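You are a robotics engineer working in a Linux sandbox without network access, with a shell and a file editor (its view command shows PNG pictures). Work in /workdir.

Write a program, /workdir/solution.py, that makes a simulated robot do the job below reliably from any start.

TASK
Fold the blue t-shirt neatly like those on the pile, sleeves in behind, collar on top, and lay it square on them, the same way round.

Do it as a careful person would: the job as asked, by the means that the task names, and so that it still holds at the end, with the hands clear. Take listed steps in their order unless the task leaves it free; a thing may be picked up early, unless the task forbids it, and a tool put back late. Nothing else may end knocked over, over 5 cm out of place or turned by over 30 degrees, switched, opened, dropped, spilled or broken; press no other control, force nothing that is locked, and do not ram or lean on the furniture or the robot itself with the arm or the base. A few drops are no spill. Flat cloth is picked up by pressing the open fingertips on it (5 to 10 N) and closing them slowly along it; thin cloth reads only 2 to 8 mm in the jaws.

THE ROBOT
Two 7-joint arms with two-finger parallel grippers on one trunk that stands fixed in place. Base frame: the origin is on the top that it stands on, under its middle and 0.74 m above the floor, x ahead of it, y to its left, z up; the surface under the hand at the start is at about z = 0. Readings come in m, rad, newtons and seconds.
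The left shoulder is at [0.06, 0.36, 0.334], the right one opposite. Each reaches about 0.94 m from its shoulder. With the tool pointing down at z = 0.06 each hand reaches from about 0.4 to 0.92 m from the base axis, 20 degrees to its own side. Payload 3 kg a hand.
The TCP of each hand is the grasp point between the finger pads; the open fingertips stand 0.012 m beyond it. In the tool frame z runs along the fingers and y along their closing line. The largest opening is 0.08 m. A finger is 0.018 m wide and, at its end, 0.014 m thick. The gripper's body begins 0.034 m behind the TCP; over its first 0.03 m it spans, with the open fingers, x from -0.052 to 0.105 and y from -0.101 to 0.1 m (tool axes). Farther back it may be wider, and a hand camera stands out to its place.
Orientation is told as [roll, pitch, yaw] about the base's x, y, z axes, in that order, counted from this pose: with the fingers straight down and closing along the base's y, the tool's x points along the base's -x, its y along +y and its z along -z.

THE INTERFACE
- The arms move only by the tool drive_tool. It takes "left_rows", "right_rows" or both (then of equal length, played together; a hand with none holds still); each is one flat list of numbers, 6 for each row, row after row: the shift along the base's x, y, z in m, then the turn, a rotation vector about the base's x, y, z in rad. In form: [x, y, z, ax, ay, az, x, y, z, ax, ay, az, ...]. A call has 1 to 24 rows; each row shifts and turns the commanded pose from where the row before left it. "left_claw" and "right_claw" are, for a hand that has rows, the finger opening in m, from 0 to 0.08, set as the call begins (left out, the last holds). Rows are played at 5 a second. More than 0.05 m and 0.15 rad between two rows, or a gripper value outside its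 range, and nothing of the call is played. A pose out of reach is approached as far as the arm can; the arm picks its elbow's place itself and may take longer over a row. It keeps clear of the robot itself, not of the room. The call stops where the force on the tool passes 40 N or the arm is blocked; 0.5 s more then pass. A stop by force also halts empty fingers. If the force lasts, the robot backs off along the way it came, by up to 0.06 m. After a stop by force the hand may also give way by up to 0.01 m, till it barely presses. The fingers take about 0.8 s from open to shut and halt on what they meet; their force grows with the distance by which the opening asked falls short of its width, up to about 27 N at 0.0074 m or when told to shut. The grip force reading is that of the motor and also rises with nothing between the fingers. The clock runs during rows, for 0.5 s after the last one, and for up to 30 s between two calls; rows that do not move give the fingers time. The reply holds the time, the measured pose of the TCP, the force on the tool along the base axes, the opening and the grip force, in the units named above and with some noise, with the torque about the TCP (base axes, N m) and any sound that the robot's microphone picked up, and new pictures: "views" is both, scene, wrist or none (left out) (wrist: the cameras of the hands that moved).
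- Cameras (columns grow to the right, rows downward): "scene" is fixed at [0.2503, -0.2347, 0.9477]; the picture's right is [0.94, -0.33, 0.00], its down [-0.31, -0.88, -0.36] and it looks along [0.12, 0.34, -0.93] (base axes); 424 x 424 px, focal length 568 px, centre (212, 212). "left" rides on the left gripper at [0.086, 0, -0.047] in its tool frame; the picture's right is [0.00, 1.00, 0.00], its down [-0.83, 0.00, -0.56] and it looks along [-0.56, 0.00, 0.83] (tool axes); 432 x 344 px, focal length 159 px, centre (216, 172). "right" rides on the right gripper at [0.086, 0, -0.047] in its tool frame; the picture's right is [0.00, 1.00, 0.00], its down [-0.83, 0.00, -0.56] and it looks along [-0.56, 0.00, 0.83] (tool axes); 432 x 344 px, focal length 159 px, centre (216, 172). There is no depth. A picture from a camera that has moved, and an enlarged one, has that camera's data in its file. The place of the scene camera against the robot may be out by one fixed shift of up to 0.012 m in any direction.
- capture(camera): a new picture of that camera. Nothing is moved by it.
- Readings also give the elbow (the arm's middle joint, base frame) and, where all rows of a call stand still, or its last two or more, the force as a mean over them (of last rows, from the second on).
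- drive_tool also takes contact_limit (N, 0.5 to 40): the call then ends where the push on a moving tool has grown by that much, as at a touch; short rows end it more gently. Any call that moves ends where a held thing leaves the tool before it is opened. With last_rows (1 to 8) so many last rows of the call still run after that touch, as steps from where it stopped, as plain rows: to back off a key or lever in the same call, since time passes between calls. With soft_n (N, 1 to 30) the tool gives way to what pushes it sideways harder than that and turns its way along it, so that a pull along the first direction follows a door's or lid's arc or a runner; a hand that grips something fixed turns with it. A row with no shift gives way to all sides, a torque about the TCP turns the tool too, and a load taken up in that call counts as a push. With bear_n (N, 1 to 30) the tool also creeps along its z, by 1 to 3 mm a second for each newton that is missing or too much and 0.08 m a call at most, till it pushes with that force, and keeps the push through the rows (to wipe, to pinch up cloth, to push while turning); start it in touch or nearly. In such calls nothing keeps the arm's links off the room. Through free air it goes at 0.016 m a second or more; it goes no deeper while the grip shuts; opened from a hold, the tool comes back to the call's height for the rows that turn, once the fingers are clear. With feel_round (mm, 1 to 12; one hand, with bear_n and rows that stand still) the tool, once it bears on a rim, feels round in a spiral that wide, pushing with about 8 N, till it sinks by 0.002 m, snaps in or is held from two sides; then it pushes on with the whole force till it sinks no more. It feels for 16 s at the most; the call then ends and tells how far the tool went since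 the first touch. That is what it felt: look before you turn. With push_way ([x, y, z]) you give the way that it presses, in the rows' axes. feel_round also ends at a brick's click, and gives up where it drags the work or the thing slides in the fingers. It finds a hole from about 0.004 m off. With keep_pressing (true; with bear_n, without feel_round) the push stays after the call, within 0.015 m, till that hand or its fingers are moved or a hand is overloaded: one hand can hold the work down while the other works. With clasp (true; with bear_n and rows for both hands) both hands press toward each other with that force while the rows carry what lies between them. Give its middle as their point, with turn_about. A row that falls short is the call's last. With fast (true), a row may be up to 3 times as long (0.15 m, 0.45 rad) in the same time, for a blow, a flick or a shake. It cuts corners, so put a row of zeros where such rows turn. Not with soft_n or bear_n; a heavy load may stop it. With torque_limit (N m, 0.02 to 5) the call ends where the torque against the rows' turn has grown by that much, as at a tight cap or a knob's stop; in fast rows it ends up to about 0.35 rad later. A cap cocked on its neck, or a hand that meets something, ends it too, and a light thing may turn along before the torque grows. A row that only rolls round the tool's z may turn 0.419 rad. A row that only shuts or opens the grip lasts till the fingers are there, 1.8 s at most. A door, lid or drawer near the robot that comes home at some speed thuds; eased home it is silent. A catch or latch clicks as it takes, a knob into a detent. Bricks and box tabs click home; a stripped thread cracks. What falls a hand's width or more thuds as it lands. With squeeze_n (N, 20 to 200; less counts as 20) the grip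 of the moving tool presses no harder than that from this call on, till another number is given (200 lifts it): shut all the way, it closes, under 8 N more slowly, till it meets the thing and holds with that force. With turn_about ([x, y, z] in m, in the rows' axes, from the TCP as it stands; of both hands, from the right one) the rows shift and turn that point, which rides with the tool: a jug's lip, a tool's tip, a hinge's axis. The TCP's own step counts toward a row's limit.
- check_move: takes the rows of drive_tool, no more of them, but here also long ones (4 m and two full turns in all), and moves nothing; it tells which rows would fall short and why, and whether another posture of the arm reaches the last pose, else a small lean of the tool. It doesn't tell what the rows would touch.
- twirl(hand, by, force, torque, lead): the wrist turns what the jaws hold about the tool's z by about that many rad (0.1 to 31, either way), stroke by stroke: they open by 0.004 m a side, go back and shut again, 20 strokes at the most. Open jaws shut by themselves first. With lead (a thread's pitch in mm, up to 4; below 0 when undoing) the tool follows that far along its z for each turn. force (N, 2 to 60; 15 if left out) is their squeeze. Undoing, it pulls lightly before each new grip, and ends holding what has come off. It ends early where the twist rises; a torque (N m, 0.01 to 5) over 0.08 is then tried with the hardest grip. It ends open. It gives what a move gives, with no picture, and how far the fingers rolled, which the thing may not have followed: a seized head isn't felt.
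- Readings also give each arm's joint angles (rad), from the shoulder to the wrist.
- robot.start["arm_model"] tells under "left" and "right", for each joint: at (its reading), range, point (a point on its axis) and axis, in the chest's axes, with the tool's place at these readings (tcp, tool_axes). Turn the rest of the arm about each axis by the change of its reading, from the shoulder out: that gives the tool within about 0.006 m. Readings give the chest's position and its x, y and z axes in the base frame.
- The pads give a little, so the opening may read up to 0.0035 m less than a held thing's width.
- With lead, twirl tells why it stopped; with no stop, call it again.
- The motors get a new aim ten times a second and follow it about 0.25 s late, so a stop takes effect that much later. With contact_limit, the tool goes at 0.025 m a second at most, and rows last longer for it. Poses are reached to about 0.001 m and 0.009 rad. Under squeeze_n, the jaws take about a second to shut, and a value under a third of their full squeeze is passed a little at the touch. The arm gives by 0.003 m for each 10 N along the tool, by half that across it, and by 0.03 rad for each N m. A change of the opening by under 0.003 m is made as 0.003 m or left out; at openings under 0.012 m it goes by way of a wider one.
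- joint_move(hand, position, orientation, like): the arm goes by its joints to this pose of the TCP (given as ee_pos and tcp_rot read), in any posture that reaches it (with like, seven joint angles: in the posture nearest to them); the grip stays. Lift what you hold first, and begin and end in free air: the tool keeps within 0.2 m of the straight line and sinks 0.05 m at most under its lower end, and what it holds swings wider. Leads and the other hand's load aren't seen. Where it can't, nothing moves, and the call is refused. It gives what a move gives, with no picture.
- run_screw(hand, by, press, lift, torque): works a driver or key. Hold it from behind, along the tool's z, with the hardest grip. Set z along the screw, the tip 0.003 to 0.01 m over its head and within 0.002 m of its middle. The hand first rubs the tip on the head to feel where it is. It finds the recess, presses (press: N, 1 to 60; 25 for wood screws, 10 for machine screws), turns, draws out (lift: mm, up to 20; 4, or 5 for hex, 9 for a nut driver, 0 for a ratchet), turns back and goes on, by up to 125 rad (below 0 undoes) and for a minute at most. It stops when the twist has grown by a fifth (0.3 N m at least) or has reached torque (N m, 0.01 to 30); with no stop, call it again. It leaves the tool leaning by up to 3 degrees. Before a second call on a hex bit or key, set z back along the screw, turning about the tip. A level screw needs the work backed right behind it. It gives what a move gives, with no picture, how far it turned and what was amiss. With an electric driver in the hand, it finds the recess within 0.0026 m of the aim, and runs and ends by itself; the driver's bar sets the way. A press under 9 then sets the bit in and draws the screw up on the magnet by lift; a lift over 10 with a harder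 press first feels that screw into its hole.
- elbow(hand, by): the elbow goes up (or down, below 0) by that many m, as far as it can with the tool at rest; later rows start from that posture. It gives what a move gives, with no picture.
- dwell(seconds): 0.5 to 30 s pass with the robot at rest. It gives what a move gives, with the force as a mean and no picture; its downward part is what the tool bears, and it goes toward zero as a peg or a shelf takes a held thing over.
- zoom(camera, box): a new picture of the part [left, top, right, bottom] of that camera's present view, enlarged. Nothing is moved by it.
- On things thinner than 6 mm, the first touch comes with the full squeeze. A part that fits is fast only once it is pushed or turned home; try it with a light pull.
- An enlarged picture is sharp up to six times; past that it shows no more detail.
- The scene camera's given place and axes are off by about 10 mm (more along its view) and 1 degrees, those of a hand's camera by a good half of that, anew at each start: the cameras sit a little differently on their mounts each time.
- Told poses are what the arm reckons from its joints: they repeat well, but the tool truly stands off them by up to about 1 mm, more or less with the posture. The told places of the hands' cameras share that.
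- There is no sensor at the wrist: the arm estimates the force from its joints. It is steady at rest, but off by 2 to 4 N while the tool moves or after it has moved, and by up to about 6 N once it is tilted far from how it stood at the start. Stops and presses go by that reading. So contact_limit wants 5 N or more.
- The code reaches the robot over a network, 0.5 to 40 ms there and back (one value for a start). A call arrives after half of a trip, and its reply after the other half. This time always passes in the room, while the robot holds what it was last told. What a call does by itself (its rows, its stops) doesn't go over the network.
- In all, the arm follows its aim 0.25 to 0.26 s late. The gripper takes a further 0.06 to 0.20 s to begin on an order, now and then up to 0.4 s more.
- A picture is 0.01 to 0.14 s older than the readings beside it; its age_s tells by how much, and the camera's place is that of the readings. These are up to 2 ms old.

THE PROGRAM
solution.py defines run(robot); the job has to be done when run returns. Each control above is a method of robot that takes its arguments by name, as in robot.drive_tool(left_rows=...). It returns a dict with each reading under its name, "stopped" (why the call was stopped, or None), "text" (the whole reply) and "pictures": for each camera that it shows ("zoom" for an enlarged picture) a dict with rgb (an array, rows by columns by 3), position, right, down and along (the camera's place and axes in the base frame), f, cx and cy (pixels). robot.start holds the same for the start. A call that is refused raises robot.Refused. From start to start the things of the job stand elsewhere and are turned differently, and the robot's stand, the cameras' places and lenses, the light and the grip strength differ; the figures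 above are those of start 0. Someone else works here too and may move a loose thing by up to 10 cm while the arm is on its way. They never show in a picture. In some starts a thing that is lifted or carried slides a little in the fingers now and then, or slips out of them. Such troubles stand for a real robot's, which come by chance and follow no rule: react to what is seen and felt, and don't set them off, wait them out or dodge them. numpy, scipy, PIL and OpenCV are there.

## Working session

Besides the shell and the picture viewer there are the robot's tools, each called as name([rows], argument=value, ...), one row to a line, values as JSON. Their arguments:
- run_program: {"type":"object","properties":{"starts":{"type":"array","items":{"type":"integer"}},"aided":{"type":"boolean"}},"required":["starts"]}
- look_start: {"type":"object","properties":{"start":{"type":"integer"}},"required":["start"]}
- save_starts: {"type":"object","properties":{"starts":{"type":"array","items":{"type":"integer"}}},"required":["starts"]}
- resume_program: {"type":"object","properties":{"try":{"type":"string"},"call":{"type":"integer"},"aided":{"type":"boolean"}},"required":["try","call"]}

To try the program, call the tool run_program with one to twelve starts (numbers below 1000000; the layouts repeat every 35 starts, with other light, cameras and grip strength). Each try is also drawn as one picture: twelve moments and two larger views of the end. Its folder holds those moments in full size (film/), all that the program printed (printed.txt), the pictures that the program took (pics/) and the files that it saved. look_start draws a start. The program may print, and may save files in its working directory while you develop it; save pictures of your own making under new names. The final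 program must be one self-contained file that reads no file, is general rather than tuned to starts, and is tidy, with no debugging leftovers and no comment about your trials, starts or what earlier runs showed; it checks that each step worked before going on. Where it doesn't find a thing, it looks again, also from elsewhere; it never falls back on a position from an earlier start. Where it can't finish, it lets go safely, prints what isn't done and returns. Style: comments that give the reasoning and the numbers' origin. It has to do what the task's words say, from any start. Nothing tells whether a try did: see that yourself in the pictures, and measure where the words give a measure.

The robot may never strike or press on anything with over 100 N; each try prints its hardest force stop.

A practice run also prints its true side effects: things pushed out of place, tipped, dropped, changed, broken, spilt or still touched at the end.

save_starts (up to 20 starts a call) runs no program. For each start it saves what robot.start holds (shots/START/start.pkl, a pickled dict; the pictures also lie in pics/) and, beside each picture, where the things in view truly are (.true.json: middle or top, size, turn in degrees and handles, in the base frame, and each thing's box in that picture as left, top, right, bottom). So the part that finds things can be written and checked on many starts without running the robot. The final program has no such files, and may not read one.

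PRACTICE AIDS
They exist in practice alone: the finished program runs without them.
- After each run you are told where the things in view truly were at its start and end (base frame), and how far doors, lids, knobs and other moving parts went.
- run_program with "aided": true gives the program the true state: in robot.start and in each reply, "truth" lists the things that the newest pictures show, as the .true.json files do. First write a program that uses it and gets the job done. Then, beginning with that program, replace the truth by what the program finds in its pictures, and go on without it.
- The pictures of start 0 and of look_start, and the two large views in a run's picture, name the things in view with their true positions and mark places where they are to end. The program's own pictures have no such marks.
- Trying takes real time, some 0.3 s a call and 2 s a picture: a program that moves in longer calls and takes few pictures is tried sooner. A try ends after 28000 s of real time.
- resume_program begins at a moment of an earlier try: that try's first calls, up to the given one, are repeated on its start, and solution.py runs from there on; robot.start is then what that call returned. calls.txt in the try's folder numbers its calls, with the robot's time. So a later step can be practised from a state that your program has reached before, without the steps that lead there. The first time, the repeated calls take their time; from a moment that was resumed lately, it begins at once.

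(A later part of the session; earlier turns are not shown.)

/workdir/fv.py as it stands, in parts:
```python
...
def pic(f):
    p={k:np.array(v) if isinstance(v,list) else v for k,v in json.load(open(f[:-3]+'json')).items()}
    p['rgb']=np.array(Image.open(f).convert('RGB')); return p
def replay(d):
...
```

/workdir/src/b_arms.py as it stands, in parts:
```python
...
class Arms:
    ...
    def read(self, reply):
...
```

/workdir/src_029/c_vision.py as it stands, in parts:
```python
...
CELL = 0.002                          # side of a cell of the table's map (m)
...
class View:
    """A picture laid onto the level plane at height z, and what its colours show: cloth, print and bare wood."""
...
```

run_program(starts=[2306,2341,2376,2278,2313,2303,2338,2298,2333,2293,2283,2288])

```text
start 2306: the program ran to its end; ended at 187 s after 118 calls; force stops 0; side effects: none; picture: runs/034_start2306/film.png
truly, at the start (base frame, m): blue t-shirt middle [0.272, 0.097, 0.035], its own corners (two of the hem, then the upper outer ends) [[0.347, 0.11, 0.002], [0.28, 0.093, 0.001], [0.202, 0.177, 0.001], [0.346, 0.028, 0.001]], the middle of its top edge [0.18, 0.101, 0.002], 21% lying open; folded blue t-shirt middle [0.349, 0.367, 0.037], turned 103.0 degrees; t-shirt board middle [0.341, 0.369, 0.003], turned 102.0 degrees
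truly, at the end (base frame, m): blue t-shirt middle [0.355, 0.364, 0.064], its own corners (two of the hem, then the upper outer ends) [[0.278, 0.318, 0.057], [0.282, 0.355, 0.063], [0.316, 0.34, 0.062], [0.281, 0.383, 0.068]], the middle of its top edge [0.258, 0.346, 0.049], 26% lying open; folded blue t-shirt middle [0.349, 0.367, 0.037], turned 103.0 degrees; folded blue t-shirt middle [0.335, 0.366, 0.016], turned 101.0 degrees; t-shirt board middle [0.341, 0.369, 0.003], turned 102.0 degrees
The shirt lies folded on the pile.

start 2341: the program ran to its end; ended at 185 s after 118 calls; force stops 0; side effects: none; picture: runs/034_start2341/film.png
truly, at the start (base frame, m): blue t-shirt middle [0.272, 0.097, 0.035], its own corners (two of the hem, then the upper outer ends) [[0.347, 0.11, 0.002], [0.28, 0.093, 0.001], [0.202, 0.177, 0.001], [0.346, 0.028, 0.001]], the middle of its top edge [0.18, 0.101, 0.002], 21% lying open; folded blue t-shirt middle [0.349, 0.367, 0.037], turned 103.0 degrees; t-shirt board middle [0.341, 0.369, 0.003], turned 102.0 degrees
truly, at the end (base frame, m): blue t-shirt middle [0.354, 0.368, 0.062], its own corners (two of the hem, then the upper outer ends) [[0.269, 0.313, 0.063], [0.257, 0.388, 0.064], [0.301, 0.341, 0.06], [0.305, 0.414, 0.072]], the middle of its top edge [0.26, 0.331, 0.051], 28% lying open; t-shirt board middle [0.341, 0.369, 0.003], turned 102.0 degrees
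The shirt lies folded on the pile.

start 2376: the program ran to its end; ended at 195 s after 118 calls; force stops 0; side effects: none; picture: runs/034_start2376/film.png
truly, at the start (base frame, m): blue t-shirt middle [0.272, 0.097, 0.035], its own corners (two of the hem, then the upper outer ends) [[0.347, 0.11, 0.002], [0.28, 0.093, 0.001], [0.202, 0.177, 0.001], [0.346, 0.028, 0.001]], the middle of its top edge [0.18, 0.101, 0.002], 21% lying open; folded blue t-shirt middle [0.349, 0.367, 0.037], turned 103.0 degrees; folded blue t-shirt middle [0.335, 0.366, 0.016], turned 101.0 degrees; t-shirt board middle [0.341, 0.369, 0.003], turned 102.0 degrees
truly, at the end (base frame, m): blue t-shirt middle [0.351, 0.372, 0.061], its own corners (two of the hem, then the upper outer ends) [[0.261, 0.276, 0.053], [0.25, 0.401, 0.055], [0.297, 0.347, 0.054], [0.311, 0.428, 0.065]], the middle of its top edge [0.253, 0.345, 0.049], 28% lying open; t-shirt board middle [0.341, 0.369, 0.003], turned 102.0 degrees
The shirt lies folded on the pile.

start 2278: the program ran to its end; ended at 187 s after 118 calls; force stops 0; side effects: none; picture: runs/034_start2278/film.png
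truly, at the start (base frame, m): blue t-shirt middle [0.28, 0.098, 0.035], its own corners (two of the hem, then the upper outer ends) [[0.355, 0.107, 0.002], [0.287, 0.094, 0.001], [0.215, 0.183, 0.001], [0.349, 0.024, 0.001]], the middle of its top edge [0.189, 0.109, 0.002], 21% lying open; folded blue t-shirt middle [0.411, 0.35, 0.037], turned 94.0 degrees; folded blue t-shirt middle [0.398, 0.355, 0.016], turned 91.0 degrees; t-shirt board middle [0.404, 0.353, 0.003], turned 93.0 degrees
truly, at the end (base frame, m): blue t-shirt middle [0.414, 0.35, 0.063], its own corners (two of the hem, then the upper outer ends) [[0.333, 0.321, 0.06], [0.329, 0.359, 0.059], [0.368, 0.338, 0.063], [0.365, 0.407, 0.066]], the middle of its top edge [0.307, 0.347, 0.053], 26% lying open; folded blue t-shirt middle [0.411, 0.35, 0.037], turned 94.0 degrees; folded blue t-shirt middle [0.398, 0.355, 0.016], turned 91.0 degrees; t-shirt board middle [0.404, 0.353, 0.003], turned 93.0 degrees
The shirt lies folded on the pile.

start 2313: the program ran to its end; ended at 188 s after 118 calls; force stops 0; side effects: none; picture: runs/034_start2313/film.png
truly, at the start (base frame, m): blue t-shirt middle [0.28, 0.098, 0.035], its own corners (two of the hem, then the upper outer ends) [[0.355, 0.106, 0.002], [0.287, 0.094, 0.001], [0.215, 0.183, 0.001], [0.349, 0.024, 0.001]], the middle of its top edge [0.189, 0.109, 0.002], 21% lying open; folded blue t-shirt middle [0.411, 0.35, 0.037], turned 94.0 degrees; folded blue t-shirt middle [0.398, 0.355, 0.016], turned 91.0 degrees; t-shirt board middle [0.404, 0.353, 0.003], turned 92.0 degrees
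truly, at the end (base frame, m): blue t-shirt middle [0.417, 0.351, 0.063], its own corners (two of the hem, then the upper outer ends) [[0.332, 0.3, 0.059], [0.346, 0.366, 0.063], [0.372, 0.313, 0.067], [0.373, 0.407, 0.071]], the middle of its top edge [0.31, 0.348, 0.05], 27% lying open; folded blue t-shirt middle [0.411, 0.35, 0.037], turned 94.0 degrees; folded blue t-shirt middle [0.398, 0.355, 0.016], turned 91.0 degrees; t-shirt board middle [0.404, 0.353, 0.003], turned 92.0 degrees
The shirt lies folded on the pile.

start 2303: the program ran to its end; ended at 190 s after 118 calls; force stops 0; side effects: none; picture: runs/034_start2303/film.png
truly, at the start (base frame, m): blue t-shirt middle [0.344, 0.121, 0.035], its own corners (two of the hem, then the upper outer ends) [[0.419, 0.126, 0.002], [0.351, 0.116, 0.001], [0.282, 0.208, 0.001], [0.41, 0.044, 0.001]], the middle of its top edge [0.253, 0.135, 0.002], 21% lying open; folded blue t-shirt middle [0.376, 0.408, 0.037], turned 65.0 degrees; folded blue t-shirt middle [0.371, 0.415, 0.016], turned 62.0 degrees; t-shirt board middle [0.371, 0.414, 0.003], turned 64.0 degrees
truly, at the end (base frame, m): blue t-shirt middle [0.375, 0.405, 0.062], its own corners (two of the hem, then the upper outer ends) [[0.277, 0.428, 0.057], [0.309, 0.465, 0.07], [0.315, 0.438, 0.074], [0.359, 0.477, 0.072]], the middle of its top edge [0.271, 0.435, 0.053], 28% lying open; t-shirt board middle [0.371, 0.414, 0.003], turned 64.0 degrees
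The shirt lies folded on the pile.

start 2338: the program ran to its end; ended at 181 s after 118 calls; force stops 0; side effects: none; picture: runs/034_start2338/film.png
truly, at the start (base frame, m): blue t-shirt middle [0.344, 0.121, 0.035], its own corners (two of the hem, then the upper outer ends) [[0.419, 0.126, 0.002], [0.351, 0.116, 0.001], [0.282, 0.208, 0.001], [0.41, 0.044, 0.001]], the middle of its top edge [0.253, 0.135, 0.002], 21% lying open; folded blue t-shirt middle [0.376, 0.408, 0.037], turned 65.0 degrees; folded blue t-shirt middle [0.371, 0.415, 0.016], turned 62.0 degrees; t-shirt board middle [0.371, 0.414, 0.003], turned 64.0 degrees
truly, at the end (base frame, m): blue t-shirt middle [0.38, 0.407, 0.064], its own corners (two of the hem, then the upper outer ends) [[0.289, 0.422, 0.062], [0.317, 0.49, 0.052], [0.353, 0.426, 0.07], [0.365, 0.473, 0.07]], the middle of its top edge [0.281, 0.452, 0.052], 26% lying open; folded blue t-shirt middle [0.371, 0.415, 0.016], turned 62.0 degrees; t-shirt board middle [0.371, 0.414, 0.003], turned 64.0 degrees
The shirt lies folded on the pile.

start 2298: the program ran to its end; ended at 197 s after 118 calls; force stops 0; side effects: none; picture: runs/034_start2298/film.png
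truly, at the start (base frame, m): blue t-shirt middle [0.313, 0.173, 0.035], its own corners (two of the hem, then the upper outer ends) [[0.388, 0.181, 0.002], [0.322, 0.169, 0.001], [0.248, 0.259, 0.001], [0.382, 0.099, 0.001]], the middle of its top edge [0.222, 0.184, 0.002], 21% lying open; folded blue t-shirt middle [0.443, 0.474, 0.037], turned 77.0 degrees; folded blue t-shirt middle [0.435, 0.486, 0.016], turned 74.0 degrees; t-shirt board middle [0.437, 0.479, 0.003], turned 75.0 degrees
truly, at the end (base frame, m): blue t-shirt middle [0.448, 0.478, 0.066], its own corners (two of the hem, then the upper outer ends) [[0.356, 0.486, 0.056], [0.383, 0.499, 0.05], [0.392, 0.501, 0.063], [0.419, 0.541, 0.071]], the middle of its top edge [0.338, 0.504, 0.067], 24% lying open; folded blue t-shirt middle [0.443, 0.474, 0.037], turned 77.0 degrees; folded blue t-shirt middle [0.435, 0.486, 0.016], turned 74.0 degrees; t-shirt board middle [0.437, 0.479, 0.003], turned 75.0 degrees
The shirt lies folded on the pile.

start 2333: the program ran to its end; ended at 191 s after 119 calls; force stops 0; side effects: none; picture: runs/034_start2333/film.png
truly, at the start (base frame, m): blue t-shirt middle [0.313, 0.173, 0.035], its own corners (two of the hem, then the upper outer ends) [[0.388, 0.181, 0.002], [0.322, 0.169, 0.001], [0.248, 0.259, 0.001], [0.382, 0.099, 0.001]], the middle of its top edge [0.222, 0.184, 0.002], 21% lying open; folded blue t-shirt middle [0.443, 0.474, 0.037], turned 77.0 degrees; folded blue t-shirt middle [0.435, 0.486, 0.016], turned 74.0 degrees; t-shirt board middle [0.437, 0.479, 0.003], turned 75.0 degrees
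truly, at the end (base frame, m): blue t-shirt middle [0.439, 0.475, 0.065], its own corners (two of the hem, then the upper outer ends) [[0.36, 0.475, 0.074], [0.357, 0.532, 0.062], [0.4, 0.469, 0.066], [0.392, 0.537, 0.07]], the middle of its top edge [0.337, 0.5, 0.06], 25% lying open; folded blue t-shirt middle [0.443, 0.474, 0.037], turned 77.0 degrees; t-shirt board middle [0.437, 0.479, 0.003], turned 75.0 degrees
The shirt lies folded on the pile.

start 2293: the program ran to its end; ended at 179 s after 119 calls; force stops 0; side effects: none; picture: runs/034_start2293/film.png
truly, at the start (base frame, m): blue t-shirt middle [0.307, 0.126, 0.035], its own corners (two of the hem, then the upper outer ends) [[0.381, 0.11, 0.002], [0.313, 0.12, 0.001], [0.273, 0.227, 0.001], [0.349, 0.034, 0.001]], the middle of its top edge [0.224, 0.165, 0.002], 21% lying open; folded blue t-shirt middle [0.398, 0.466, 0.037], turned 106.0 degrees; folded blue t-shirt middle [0.385, 0.466, 0.016], turned 103.0 degrees; t-shirt board middle [0.39, 0.468, 0.003], turned 105.0 degrees
truly, at the end (base frame, m): blue t-shirt middle [0.415, 0.472, 0.065], its own corners (two of the hem, then the upper outer ends) [[0.344, 0.432, 0.055], [0.336, 0.475, 0.058], [0.388, 0.461, 0.072], [0.344, 0.515, 0.073]], the middle of its top edge [0.304, 0.452, 0.049], 24% lying open; folded blue t-shirt middle [0.398, 0.466, 0.037], turned 106.0 degrees; folded blue t-shirt middle [0.384, 0.466, 0.016], turned 103.0 degrees; t-shirt board middle [0.39, 0.468, 0.003], turned 105.0 degrees
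The shirt lies folded on the pile.

start 2283: the program ran to its end; ended at 181 s after 118 calls; force stops 0; side effects: none; picture: runs/034_start2283/film.png
truly, at the start (base frame, m): blue t-shirt middle [0.223, 0.094, 0.035], its own corners (two of the hem, then the upper outer ends) [[0.283, 0.049, 0.002], [0.226, 0.086, 0.001], [0.235, 0.2, 0.001], [0.222, -0.007, 0.001]], the middle of its top edge [0.164, 0.165, 0.002], 21% lying open; folded blue t-shirt middle [0.541, 0.245, 0.037], turned 69.0 degrees; folded blue t-shirt middle [0.535, 0.257, 0.016], turned 67.0 degrees; t-shirt board middle [0.536, 0.25, 0.003], turned 68.0 degrees
truly, at the end (base frame, m): blue t-shirt middle [0.544, 0.243, 0.064], its own corners (two of the hem, then the upper outer ends) [[0.468, 0.249, 0.066], [0.486, 0.341, 0.049], [0.517, 0.261, 0.067], [0.528, 0.32, 0.069]], the middle of its top edge [0.452, 0.282, 0.051], 27% lying open; folded blue t-shirt middle [0.541, 0.245, 0.037], turned 69.0 degrees; folded blue t-shirt middle [0.535, 0.257, 0.016], turned 67.0 degrees; t-shirt board middle [0.536, 0.25, 0.003], turned 68.0 degrees
The shirt lies folded on the pile.

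start 2288: the program ran to its end; ended at 187 s after 119 calls; force stops 0; side effects: none; picture: runs/034_start2288/film.png
truly, at the start (base frame, m): blue t-shirt middle [0.22, -0.005, 0.035], its own corners (two of the hem, then the upper outer ends) [[0.295, 0.002, 0.002], [0.227, -0.009, 0.001], [0.156, 0.081, 0.001], [0.288, -0.08, 0.001]], the middle of its top edge [0.129, 0.007, 0.002], 21% lying open; folded blue t-shirt middle [0.315, 0.309, 0.037], turned 107.0 degrees; folded blue t-shirt middle [0.302, 0.309, 0.016], turned 104.0 degrees
truly, at the end (base frame, m): blue t-shirt middle [0.323, 0.309, 0.064], its own corners (two of the hem, then the upper outer ends) [[0.247, 0.258, 0.063], [0.246, 0.295, 0.058], [0.272, 0.298, 0.055], [0.255, 0.338, 0.073]], the middle of its top edge [0.224, 0.272, 0.052], 27% lying open; folded blue t-shirt middle [0.316, 0.309, 0.037], turned 107.0 degrees; folded blue t-shirt middle [0.302, 0.309, 0.016], turned 104.0 degrees; t-shirt board middle [0.308, 0.31, 0.003], turned 105.0 degrees
The shirt lies folded on the pile.
```

```bash
cd /workdir && python3 fv.py 034 end all 360
```

```text
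start lay nz|    L    W | left right fold coll | out | print a b ang
 2278  3  14|  227  185 |   95  -88  116 -109 |   2 | 7 -1 -2 | The shirt lies folded on the pile.
 2283  8  14|  231  188 |   94  -92  113 -115 |   1 | 1 -3 -6 | The shirt lies folded on the pile.
 2288 13  14|  226  202 |   97 -103  116 -107 |   9 | 7 -6 -2 | The shirt lies folded on the pile.
 2293 18  14|  230  178 |   88  -87  126 -102 |  11 | 14 4 -1 | The shirt lies folded on the pile.
 2298 23  14|  229  181 |   92  -87  115 -112 |   1 | 6 6 0 | The shirt lies folded on the pile.
 2303 28  14|  224  200 |   97 -102  112 -111 |   7 | 16 -19 -1 | The shirt lies folded on the pile.
 2306 31  14|  230  192 |   87 -103  115 -113 |   8 | 4 -1 0 | The shirt lies folded on the pile.
 2313  3  14|  231  195 |  100  -93  116 -113 |   6 | 7 -4 -1 | The shirt lies folded on the pile.
 2333 23  14|  226  183 |   90  -91  111 -114 |  -1 | 5 1 -1 | The shirt lies folded on the pile.
 2338 28  14|  225  181 |   91  -88  115 -108 |   0 | 9 -1 0 | The shirt lies folded on the pile.
 2341 31  14|  227  198 |   99  -96  116 -109 |   5 | 14 -11 -1 | The shirt lies folded on the pile.
 2376 31  14|  226  203 |  109  -92  113 -111 |  14 | 10 -3 -4 | The shirt lies folded on the pile.
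```

View /tmp/a.png

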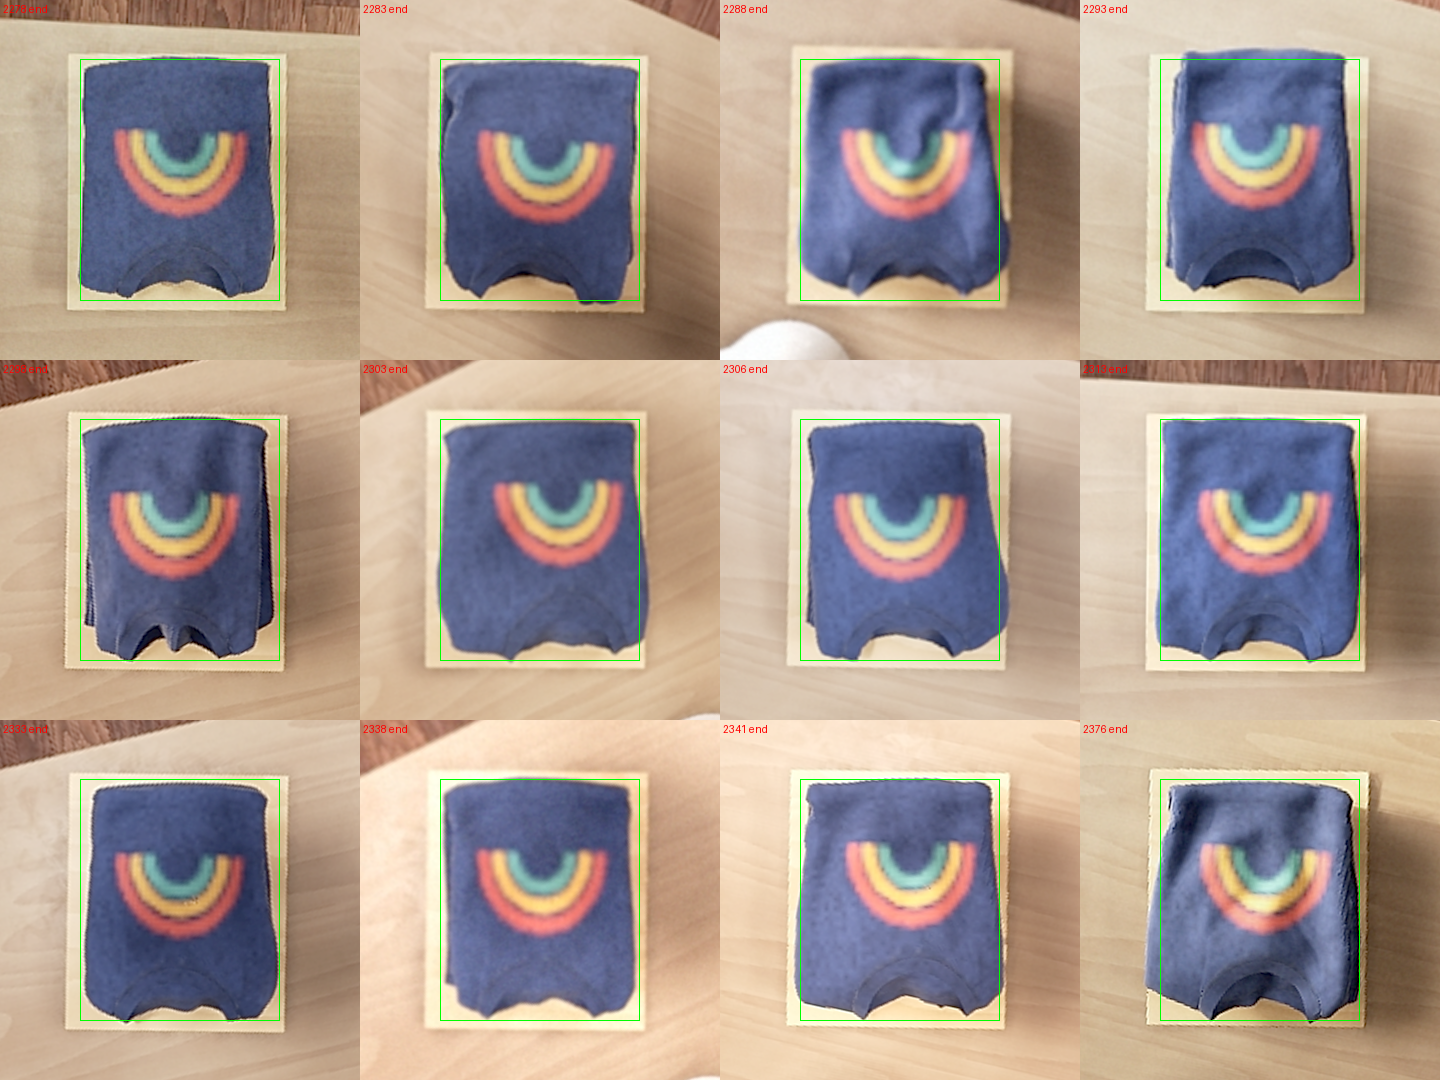

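run_program(starts=[2280,2281,2284,2286,2300,2301,2305,2307,2308,2309,2279,2292])

```text
start 2280: the program ran to its end; ended at 174 s after 118 calls; force stops 0; side effects: none; picture: runs/035_start2280/film.png
truly, at the start (base frame, m): blue t-shirt middle [0.341, 0.055, 0.035], its own corners (two of the hem, then the upper outer ends) [[0.411, 0.028, 0.002], [0.346, 0.048, 0.001], [0.323, 0.161, 0.001], [0.368, -0.042, 0.001]], the middle of its top edge [0.265, 0.107, 0.002], 21% lying open; folded blue t-shirt middle [0.473, 0.316, 0.037], turned 91.0 degrees; folded blue t-shirt middle [0.462, 0.324, 0.016], turned 88.0 degrees; t-shirt board middle [0.466, 0.319, 0.003], turned 90.0 degrees
truly, at the end (base frame, m): blue t-shirt middle [0.476, 0.319, 0.065], its own corners (two of the hem, then the upper outer ends) [[0.4, 0.3, 0.06], [0.384, 0.343, 0.058], [0.443, 0.282, 0.074], [0.443, 0.378, 0.066]], the middle of its top edge [0.375, 0.321, 0.049], 24% lying open; folded blue t-shirt middle [0.473, 0.316, 0.037], turned 91.0 degrees; folded blue t-shirt middle [0.462, 0.324, 0.016], turned 88.0 degrees; t-shirt board middle [0.466, 0.319, 0.003], turned 90.0 degrees
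The shirt lies folded on the pile.

start 2281: the program ran to its end; ended at 187 s after 118 calls; force stops 0; side effects: none; picture: runs/035_start2281/film.png
truly, at the start (base frame, m): blue t-shirt middle [0.368, -0.027, 0.035], its own corners (two of the hem, then the upper outer ends) [[0.442, -0.013, 0.002], [0.377, -0.031, 0.001], [0.296, 0.052, 0.001], [0.443, -0.095, 0.001]], the middle of its top edge [0.276, -0.024, 0.002], 21% lying open; folded blue t-shirt middle [0.381, 0.334, 0.037], turned 80.0 degrees; folded blue t-shirt middle [0.373, 0.348, 0.016], turned 78.0 degrees; t-shirt board middle [0.375, 0.338, 0.003], turned 79.0 degrees
truly, at the end (base frame, m): blue t-shirt middle [0.394, 0.338, 0.067], its own corners (two of the hem, then the upper outer ends) [[0.307, 0.316, 0.069], [0.33, 0.411, 0.051], [0.356, 0.363, 0.053], [0.36, 0.406, 0.074]], the middle of its top edge [0.291, 0.351, 0.049], 26% lying open; folded blue t-shirt middle [0.381, 0.334, 0.037], turned 80.0 degrees; folded blue t-shirt middle [0.373, 0.348, 0.016], turned 78.0 degrees; t-shirt board middle [0.375, 0.338, 0.003], turned 79.0 degrees
The shirt lies folded on the pile.

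start 2284: the program ran to its end; ended at 190 s after 118 calls; force stops 0; side effects: none; picture: runs/035_start2284/film.png
truly, at the start (base frame, m): blue t-shirt middle [0.359, 0.08, 0.035], its own corners (two of the hem, then the upper outer ends) [[0.433, 0.063, 0.002], [0.365, 0.074, 0.001], [0.325, 0.182, 0.001], [0.4, -0.012, 0.001]], the middle of its top edge [0.276, 0.12, 0.002], 21% lying open; folded blue t-shirt middle [0.352, 0.39, 0.037], turned 96.0 degrees; t-shirt board middle [0.344, 0.393, 0.003], turned 95.0 degrees
truly, at the end (base frame, m): blue t-shirt middle [0.357, 0.391, 0.064], its own corners (two of the hem, then the upper outer ends) [[0.274, 0.35, 0.068], [0.275, 0.403, 0.062], [0.305, 0.374, 0.062], [0.303, 0.443, 0.069]], the middle of its top edge [0.251, 0.381, 0.049], 25% lying open; t-shirt board middle [0.344, 0.393, 0.003], turned 95.0 degrees
The shirt lies folded on the pile.

start 2286: the program ran to its end; ended at 387 s after 242 calls; force stops 0; side effects: none; picture: runs/035_start2286/film.png
truly, at the start (base frame, m): blue t-shirt middle [0.26, 0.076, 0.035], its own corners (two of the hem, then the upper outer ends) [[0.314, 0.023, 0.002], [0.261, 0.068, 0.001], [0.284, 0.18, 0.001], [0.247, -0.024, 0.001]], the middle of its top edge [0.209, 0.153, 0.002], 21% lying open; folded blue t-shirt middle [0.518, 0.234, 0.037], turned 26.0 degrees; folded blue t-shirt middle [0.519, 0.244, 0.016], turned 24.0 degrees; t-shirt board middle [0.518, 0.241, 0.003], turned 25.0 degrees
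truly, at the end (base frame, m): blue t-shirt middle [0.249, 0.096, 0.02], its own corners (two of the hem, then the upper outer ends) [[0.321, 0.076, 0.002], [0.383, -0.107, 0.004], [0.293, -0.047, 0.001], [0.147, 0.308, 0.025]], the middle of its top edge [0.192, 0.165, 0.002], 29% lying open; folded blue t-shirt middle [0.518, 0.234, 0.037], turned 26.0 degrees; folded blue t-shirt middle [0.519, 0.244, 0.016], turned 24.0 degrees; t-shirt board middle [0.518, 0.241, 0.003], turned 25.0 degrees
spread: the right hand holds no cloth; looking again
spread: a hand fell short by 0.058 m; looking again
spread: a hand fell short by 0.071 m; looking again
spread: a hand fell short by 0.079 m; looking again
spread: a hand fell short by 0.042 m; looking again
Not done: the shirt is not folded

start 2300: the program ran to its end; ended at 185 s after 118 calls; force stops 0; side effects: none; picture: runs/035_start2300/film.png
truly, at the start (base frame, m): blue t-shirt middle [0.338, 0.008, 0.035], its own corners (two of the hem, then the upper outer ends) [[0.413, -0.003, 0.002], [0.345, 0.002, 0.001], [0.297, 0.107, 0.001], [0.386, -0.081, 0.001]], the middle of its top edge [0.252, 0.041, 0.002], 21% lying open; folded blue t-shirt middle [0.377, 0.465, 0.037], turned 93.0 degrees; t-shirt board middle [0.37, 0.468, 0.003], turned 92.0 degrees
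truly, at the end (base frame, m): blue t-shirt middle [0.381, 0.467, 0.065], its own corners (two of the hem, then the upper outer ends) [[0.288, 0.427, 0.057], [0.299, 0.494, 0.055], [0.335, 0.439, 0.074], [0.324, 0.508, 0.073]], the middle of its top edge [0.277, 0.461, 0.064], 24% lying open; folded blue t-shirt middle [0.377, 0.465, 0.037], turned 93.0 degrees; folded blue t-shirt middle [0.365, 0.471, 0.016], turned 90.0 degrees; t-shirt board middle [0.37, 0.468, 0.003], turned 92.0 degrees
The shirt lies folded on the pile.

start 2301: the program ran to its end; ended at 176 s after 118 calls; force stops 0; side effects: none; picture: runs/035_start2301/film.png
truly, at the start (base frame, m): blue t-shirt middle [0.403, 0.012, 0.035], its own corners (two of the hem, then the upper outer ends) [[0.478, 0.019, 0.002], [0.411, 0.008, 0.001], [0.34, 0.098, 0.001], [0.47, -0.063, 0.001]], the middle of its top edge [0.312, 0.024, 0.002], 21% lying open; folded blue t-shirt middle [0.383, 0.373, 0.037], turned 80.0 degrees; folded blue t-shirt middle [0.374, 0.388, 0.016], turned 77.0 degrees; t-shirt board middle [0.377, 0.378, 0.003], turned 79.0 degrees
truly, at the end (base frame, m): blue t-shirt middle [0.389, 0.377, 0.064], its own corners (two of the hem, then the upper outer ends) [[0.296, 0.353, 0.06], [0.298, 0.406, 0.059], [0.324, 0.37, 0.054], [0.357, 0.444, 0.069]], the middle of its top edge [0.286, 0.401, 0.06], 25% lying open; folded blue t-shirt middle [0.383, 0.373, 0.037], turned 80.0 degrees; folded blue t-shirt middle [0.374, 0.388, 0.016], turned 77.0 degrees; t-shirt board middle [0.377, 0.378, 0.003], turned 79.0 degrees
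The shirt lies folded on the pile.

start 2305: the program ran to its end; ended at 170 s after 118 calls; force stops 0; side effects: none; picture: runs/035_start2305/film.png
truly, at the start (base frame, m): blue t-shirt middle [0.417, -0.017, 0.035], its own corners (two of the hem, then the upper outer ends) [[0.492, -0.009, 0.002], [0.425, -0.021, 0.001], [0.352, 0.068, 0.001], [0.486, -0.091, 0.001]], the middle of its top edge [0.326, -0.006, 0.002], 21% lying open; folded blue t-shirt middle [0.443, 0.275, 0.037], turned 87.0 degrees; folded blue t-shirt middle [0.433, 0.287, 0.016], turned 84.0 degrees; t-shirt board middle [0.436, 0.279, 0.003], turned 85.0 degrees
truly, at the end (base frame, m): blue t-shirt middle [0.452, 0.277, 0.064], its own corners (two of the hem, then the upper outer ends) [[0.371, 0.264, 0.056], [0.366, 0.336, 0.054], [0.418, 0.248, 0.068], [0.41, 0.344, 0.067]], the middle of its top edge [0.349, 0.289, 0.05], 25% lying open; folded blue t-shirt middle [0.443, 0.275, 0.037], turned 87.0 degrees; folded blue t-shirt middle [0.433, 0.287, 0.016], turned 84.0 degrees; t-shirt board middle [0.436, 0.279, 0.003], turned 85.0 degrees
The shirt lies folded on the pile.

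start 2307: the program ran to its end; ended at 181 s after 118 calls; force stops 0; side effects: none; picture: runs/035_start2307/film.png
truly, at the start (base frame, m): blue t-shirt middle [0.385, 0.039, 0.035], its own corners (two of the hem, then the upper outer ends) [[0.459, 0.023, 0.002], [0.391, 0.032, 0.001], [0.349, 0.139, 0.001], [0.428, -0.053, 0.001]], the middle of its top edge [0.301, 0.077, 0.002], 21% lying open; folded blue t-shirt middle [0.41, 0.375, 0.037], turned 66.0 degrees; folded blue t-shirt middle [0.405, 0.382, 0.016], turned 63.0 degrees; t-shirt board middle [0.405, 0.381, 0.003], turned 64.0 degrees
truly, at the end (base frame, m): blue t-shirt middle [0.411, 0.372, 0.064], its own corners (two of the hem, then the upper outer ends) [[0.341, 0.385, 0.061], [0.342, 0.431, 0.055], [0.349, 0.362, 0.067], [0.404, 0.448, 0.069]], the middle of its top edge [0.323, 0.425, 0.049], 26% lying open; folded blue t-shirt middle [0.41, 0.375, 0.037], turned 66.0 degrees; folded blue t-shirt middle [0.405, 0.381, 0.016], turned 63.0 degrees; t-shirt board middle [0.405, 0.381, 0.003], turned 64.0 degrees
The shirt lies folded on the pile.

start 2308: the program ran to its end; ended at 179 s after 118 calls; force stops 0; side effects: none; picture: runs/035_start2308/film.png
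truly, at the start (base frame, m): blue t-shirt middle [0.413, 0.045, 0.035], its own corners (two of the hem, then the upper outer ends) [[0.488, 0.039, 0.002], [0.419, 0.039, 0.001], [0.364, 0.14, 0.001], [0.467, -0.041, 0.001]], the middle of its top edge [0.325, 0.071, 0.002], 21% lying open; folded blue t-shirt middle [0.426, 0.365, 0.037], turned 59.0 degrees; folded blue t-shirt middle [0.423, 0.373, 0.016], turned 56.0 degrees; t-shirt board middle [0.422, 0.372, 0.003], turned 58.0 degrees
truly, at the end (base frame, m): blue t-shirt middle [0.429, 0.364, 0.064], its own corners (two of the hem, then the upper outer ends) [[0.343, 0.396, 0.055], [0.378, 0.432, 0.057], [0.375, 0.363, 0.063], [0.419, 0.439, 0.07]], the middle of its top edge [0.332, 0.418, 0.053], 26% lying open; folded blue t-shirt middle [0.426, 0.365, 0.037], turned 59.0 degrees; folded blue t-shirt middle [0.423, 0.373, 0.016], turned 56.0 degrees; t-shirt board middle [0.422, 0.372, 0.003], turned 58.0 degrees
The shirt lies folded on the pile.

start 2309: the program ran to its end; ended at 175 s after 118 calls; force stops 0; side effects: none; picture: runs/035_start2309/film.png
truly, at the start (base frame, m): blue t-shirt middle [0.4, 0.01, 0.035], its own corners (two of the hem, then the upper outer ends) [[0.473, -0.008, 0.002], [0.405, 0.004, 0.001], [0.368, 0.112, 0.001], [0.439, -0.083, 0.001]], the middle of its top edge [0.318, 0.052, 0.002], 21% lying open; folded blue t-shirt middle [0.387, 0.375, 0.037], turned 85.0 degrees; t-shirt board middle [0.381, 0.379, 0.003], turned 84.0 degrees
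truly, at the end (base frame, m): blue t-shirt middle [0.391, 0.382, 0.065], its own corners (two of the hem, then the upper outer ends) [[0.315, 0.353, 0.054], [0.321, 0.435, 0.051], [0.341, 0.356, 0.07], [0.335, 0.433, 0.073]], the middle of its top edge [0.295, 0.394, 0.049], 26% lying open; folded blue t-shirt middle [0.387, 0.375, 0.037], turned 85.0 degrees; t-shirt board middle [0.381, 0.379, 0.003], turned 84.0 degrees
The shirt lies folded on the pile.

start 2279: the program ran to its end; ended at 183 s after 123 calls; force stops 0; side effects: none; picture: runs/035_start2279/film.png
truly, at the start (base frame, m): blue t-shirt middle [0.381, 0.13, 0.035], its own corners (two of the hem, then the upper outer ends) [[0.455, 0.147, 0.002], [0.39, 0.127, 0.001], [0.307, 0.207, 0.001], [0.458, 0.065, 0.001]], the middle of its top edge [0.289, 0.13, 0.002], 21% lying open; folded blue t-shirt middle [0.438, 0.498, 0.037], turned 87.0 degrees; folded blue t-shirt middle [0.428, 0.51, 0.016], turned 84.0 degrees; t-shirt board middle [0.432, 0.502, 0.003], turned 85.0 degrees
truly, at the end (base frame, m): blue t-shirt middle [0.437, 0.504, 0.067], its own corners (two of the hem, then the upper outer ends) [[0.355, 0.463, 0.056], [0.35, 0.536, 0.056], [0.392, 0.516, 0.068], [0.388, 0.563, 0.072]], the middle of its top edge [0.328, 0.514, 0.069], 25% lying open; folded blue t-shirt middle [0.438, 0.498, 0.037], turned 87.0 degrees; folded blue t-shirt middle [0.428, 0.51, 0.016], turned 84.0 degrees; t-shirt board middle [0.432, 0.502, 0.003], turned 85.0 degrees
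The shirt lies folded on the pile.

start 2292: the program ran to its end; ended at 182 s after 118 calls; force stops 0; side effects: none; picture: runs/035_start2292/film.png
truly, at the start (base frame, m): blue t-shirt middle [0.255, 0.08, 0.035], its own corners (two of the hem, then the upper outer ends) [[0.325, 0.051, 0.002], [0.26, 0.072, 0.001], [0.239, 0.185, 0.001], [0.28, -0.018, 0.001]], the middle of its top edge [0.18, 0.133, 0.002], 21% lying open; folded blue t-shirt middle [0.502, 0.227, 0.037], turned 42.0 degrees; folded blue t-shirt middle [0.503, 0.242, 0.016], turned 40.0 degrees; t-shirt board middle [0.5, 0.234, 0.003], turned 41.0 degrees
truly, at the end (base frame, m): blue t-shirt middle [0.504, 0.228, 0.065], its own corners (two of the hem, then the upper outer ends) [[0.453, 0.277, 0.057], [0.469, 0.3, 0.06], [0.454, 0.244, 0.066], [0.512, 0.307, 0.072]], the middle of its top edge [0.434, 0.306, 0.054], 25% lying open; folded blue t-shirt middle [0.502, 0.227, 0.037], turned 42.0 degrees; folded blue t-shirt middle [0.503, 0.242, 0.016], turned 40.0 degrees; t-shirt board middle [0.5, 0.234, 0.003], turned 41.0 degrees
The shirt lies folded on the pile.
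```

View /workdir/runs/035_start2286/film.png

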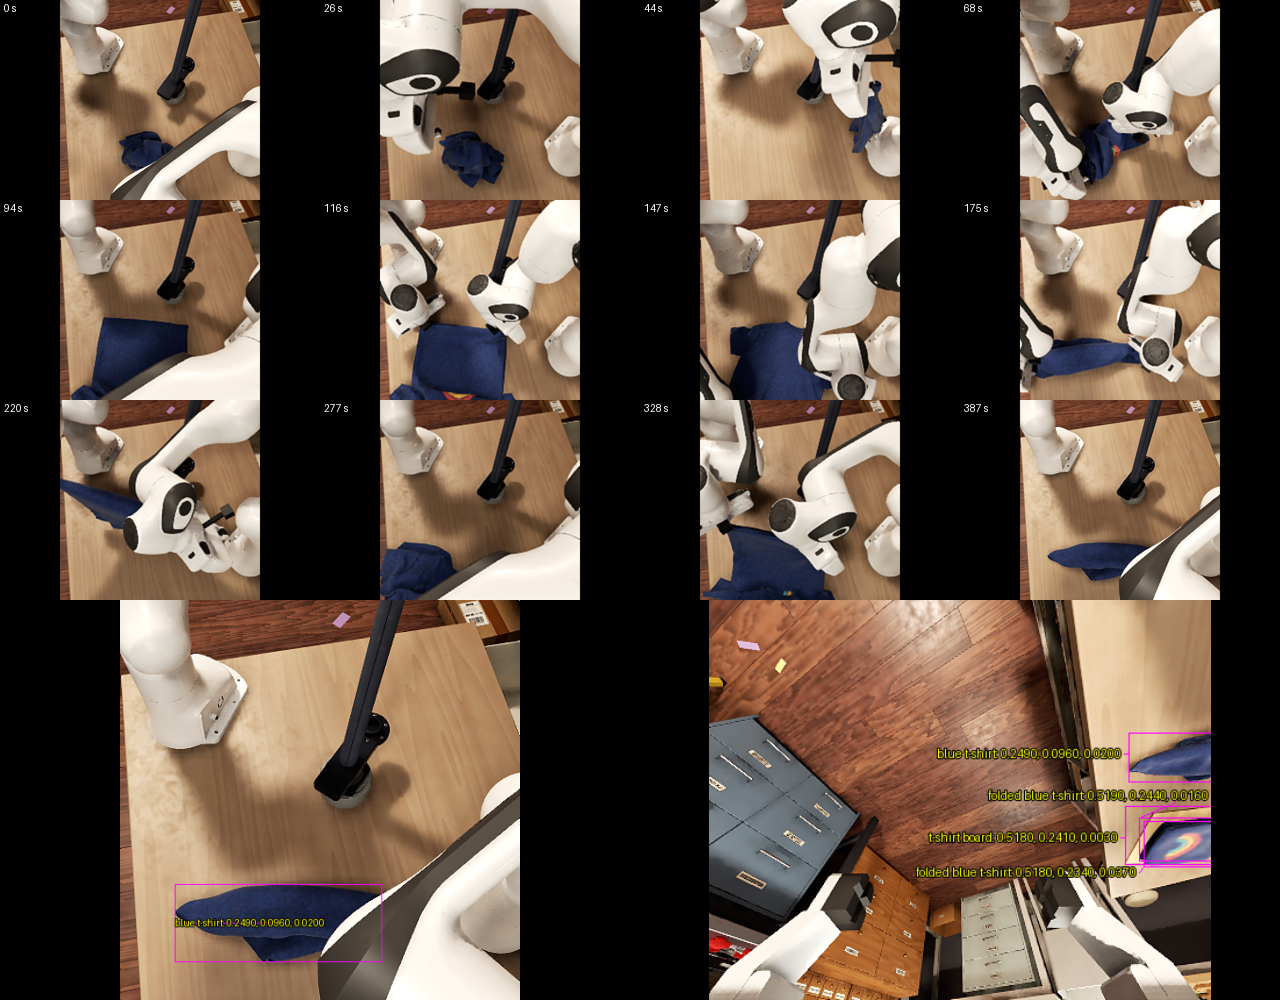

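```bash
cd /workdir
python3 fv.py 035 end all 300; ls runs/035_start2286/pics | grep png | tr '\n' ' '; sed -n 20,75p runs/035_start2286/calls.txt | tr '\n' ';'; cat fv.py | head -30; ls -d runs/*_start* | awk -F'start' '{ if ($2%35==11) print }'
```

```text
start lay nz|    L    W | left right fold coll | out | print a b ang
 2279  4  14|  235  186 |   97  -87  112 -121 |   7 | -10 5 0 | The shirt lies folded on the pile.
 2280  5  14|  228  178 |   89  -87  116 -110 |   1 | 6 7 -1 | The shirt lies folded on the pile.
 2281  6  14|  228  185 |   97  -87  117 -109 |   3 | 10 -4 -5 | The shirt lies folded on the pile.
 2284  9  14|  225  178 |   89  -87  114 -109 |   0 | 4 -3 -1 | The shirt lies folded on the pile.
 2286 11  27|  214  180 |   85  -93  112 -100 |  -2 | 27 -4 1 | spread: the right hand holds no cloth; looking again / spread: a hand fell short by 0.058 m; looking again / s
 2292 17  14|  226  177 |   89  -86  113 -111 |  -1 | 9 -1 0 | The shirt lies folded on the pile.
 2300 25  14|  226  179 |   90  -87  116 -108 |   2 | 8 2 -2 | The shirt lies folded on the pile.
 2301 26  14|  224  191 |   99  -90  116 -106 |   4 | 17 5 -2 | The shirt lies folded on the pile.
 2305 30  14|  232  181 |   93  -85  119 -111 |   5 | 10 2 -2 | The shirt lies folded on the pile.
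 2307 32  14|  223  185 |   95  -88  112 -109 |   0 | 8 -1 -3 | The shirt lies folded on the pile.
 2308 33  14|  228  179 |   89  -88  116 -110 |   1 | 8 -5 0 | The shirt lies folded on the pile.
 2309 34  14|  229  193 |  105  -86  117 -110 |  11 | 2 13 -7 | The shirt lies folded on the pile.
000_left.png 000_right.png 000_scene.png 006_left.png 009_zoom.png 013_zoom.png 016_zoom.png 020_zoom.png 023_zoom.png 027_zoom.png 029_left.png 030_right.png 050_zoom.png 053_zoom.png 056_left.png 057_right.png 075_zoom.png 079_zoom.png 081_left.png 082_right.png 099_zoom.png 103_zoom.png 105_left.png 106_right.png 126_zoom.png 129_zoom.png 131_left.png 132_right.png 152_zoom.png 155_zoom.png 157_left.png 158_right.png 179_zoom.png 182_zoom.png 185_zoom.png 187_left.png 188_right.png 206_zoom.png 209_zoom.png 212_zoom.png 214_left.png 215_right.png 231_zoom.png 234_zoom.png 236_left.png 237_right.png 252_zoom.png 255_zoom.png 257_left.png 258_right.png 276_zoom.png 20 22.6 s zoom;21 25.6 s joint_move;22 26.3 s drive_tool;23 26.3 s zoom;24 29.4 s drive_tool;25 29.4 s capture;26 29.5 s capture;27 31.3 s drive_tool;28 36.8 s drive_tool;29 38.6 s drive_tool;30 40.4 s drive_tool;31 43.9 s drive_tool;32 45.2 s drive_tool;33 47.1 s joint_move;34 47.8 s drive_tool;35 50.9 s drive_tool;36 56.5 s drive_tool;37 57.8 s drive_tool;38 60.3 s joint_move;39 61.5 s drive_tool;40 61.5 s zoom;41 63.5 s joint_move;42 64.2 s drive_tool;43 64.2 s zoom;44 67.7 s drive_tool;45 67.8 s capture;46 67.9 s capture;47 71.6 s drive_tool;48 73.5 s drive_tool;49 75.6 s drive_tool;50 77.4 s drive_tool;51 81.2 s drive_tool;52 84.4 s drive_tool;53 85.5 s drive_tool;54 86.6 s drive_tool;55 88.1 s drive_tool;56 90.1 s joint_move;57 91.3 s drive_tool;58 94.2 s joint_move;59 95.4 s drive_tool;60 95.5 s zoom;61 97.8 s joint_move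;62 99.3 s drive_tool;63 99.3 s zoom;64 103.2 s drive_tool;65 103.2 s capture;66 103.3 s capture;67 108.3 s drive_tool;68 113.8 s drive_tool;69 116.2 s drive_tool;70 117.7 s drive_tool;71 123.8 s drive_tool;72 125.7 s drive_tool;73 126.4 s drive_tool;74 127.8 s drive_tool;75 130.8 s joint_move;"""fv.py RUN [tags] [starts] [px] [cols]: viewer + measures for final-build runs (tags: end strip flat s1 heap all)"""
exec(open('v.py').read().split("if __name__")[0])
exec(open('src/e_job.py').read().split('def run(')[0])
from PIL import Image
def pic(f):
    p={k:np.array(v) if isinstance(v,list) else v for k,v in json.load(open(f[:-3]+'json')).items()}
    p['rgb']=np.array(Image.open(f).convert('RGB')); return p
def replay(d):
    Z=[pic(f) for f in sorted(glob.glob(d+'/pics/*_zoom.png'))]
    over=pic([f for f in sorted(glob.glob(d+'/pics/*_left.png')) if not f.endswith('000_left.png')][0])
    T=Table(View(over)); pile=find_pile(View(over,PILE_TOP),T); S=[]
    for p in Z[:5]:
        f=blobs(View(p,PILE_TOP).arcs&(np.abs(pile.local(GRID))<.09).all(-1),.0045)
        if f and area(f[0])<.006: S.append((p,GRID[f[0]].mean(0)))
    e=Eye(None); e.calibrate(S); Z=[e.corrected(p,e.error) for p in Z]
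    T=Table(View(e.corrected(over,e.error))); pile=find_pile(View(Z[-3],PILE_TOP),T) or find_pile(View(Z[4],PILE_TOP),T)
    return Z,T,pile
if __name__=='__main__':
    run=sys.argv[1]; tags=(sys.argv[2] if len(sys.argv)>2 else 'end').split(',')
    starts=sys.argv[3].split(',') if len(sys.argv)>3 and sys.argv[3]!='all' else sorted((d.split('start')[1] for d in glob.glob(f'runs/{run}_start*')),key=int)
    n=int(sys.argv[4]) if len(sys.argv)>4 else 320; ims=[]; lab=[]; m=lambda x:int(round(1000*x))
    print('start lay nz|    L    W | left right fold coll | out | print a b ang')
    for s in starts:
        d=f'runs/{run}_start{s}'; Z,T,P=replay(d)
        K=dict(pile=(P.origin,P.angle),heap=Z[5],s1=Z[7],flat=Z[9],flat2=Z[10],strip=Z[-2],end=Z[-1])
        if tags==['all']:
            for k,p in enumerate(Z[5:]): ims.append(tile(dict(K,flat=p),'flat',n)); lab.append(f'{s} {k+5}')
        else:
            for t in tags: ims.append(tile(K,t,n)); lab.append(f'{s} {t}')
        try:
runs/008_start11
runs/018_start1306
runs/019_start1481
runs/022_start2111
runs/035_start2286
```

```bash
cd /workdir && cat > t42.py <<'E'
import sys; A=sys.argv; sys.argv=['x']
exec(open('fv.py').read().split("if __name__=='__main__':\n    run=")[0])
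from PIL import ImageDraw
d=A[1]; Z,T,P=replay(d) if 0 else (None,None,None)
fs=[f'{d}/pics/{n}.png' for n in A[2].split(',')]; n=int(A[3]); cols=int(A[4]); ims=[]
for f in fs:
    p=pic(f); V=View(p); x0,x1,y0,y1=map(float,A[5].split(','))
    i0,i1,j0,j1=[int(v) for v in((x0+.1)/CELL,(x1+.1)/CELL,(y0+.8)/CELL,(y1+.8)/CELL)]
    a=(V.rgb*V.seen[...,None])[i0:i1,j0:j1][::-1,::-1]; a=255*(a/255)**.7
    im=Image.fromarray(a.astype(np.uint8)).resize((n,int(n*(x1-x0)/(y1-y0))),Image.BICUBIC); ImageDraw.Draw(im).text((3,3),f.split('/')[-1],fill='red'); ims.append(im)
h=ims[0].height; S=Image.new('RGB',(n*cols,h*-(-len(ims)//cols)))
for k,im in enumerate(ims): S.paste(im,(n*(k%cols),h*(k//cols)))
S.save('/tmp/a.png')
E
python3 t42.py runs/035_start2286 027_zoom,053_zoom,079_zoom,103_zoom,129_zoom,155_zoom,182_zoom,185_zoom 360 4 0.0,0.66,-0.36,0.36
```

```text
(no output)
```

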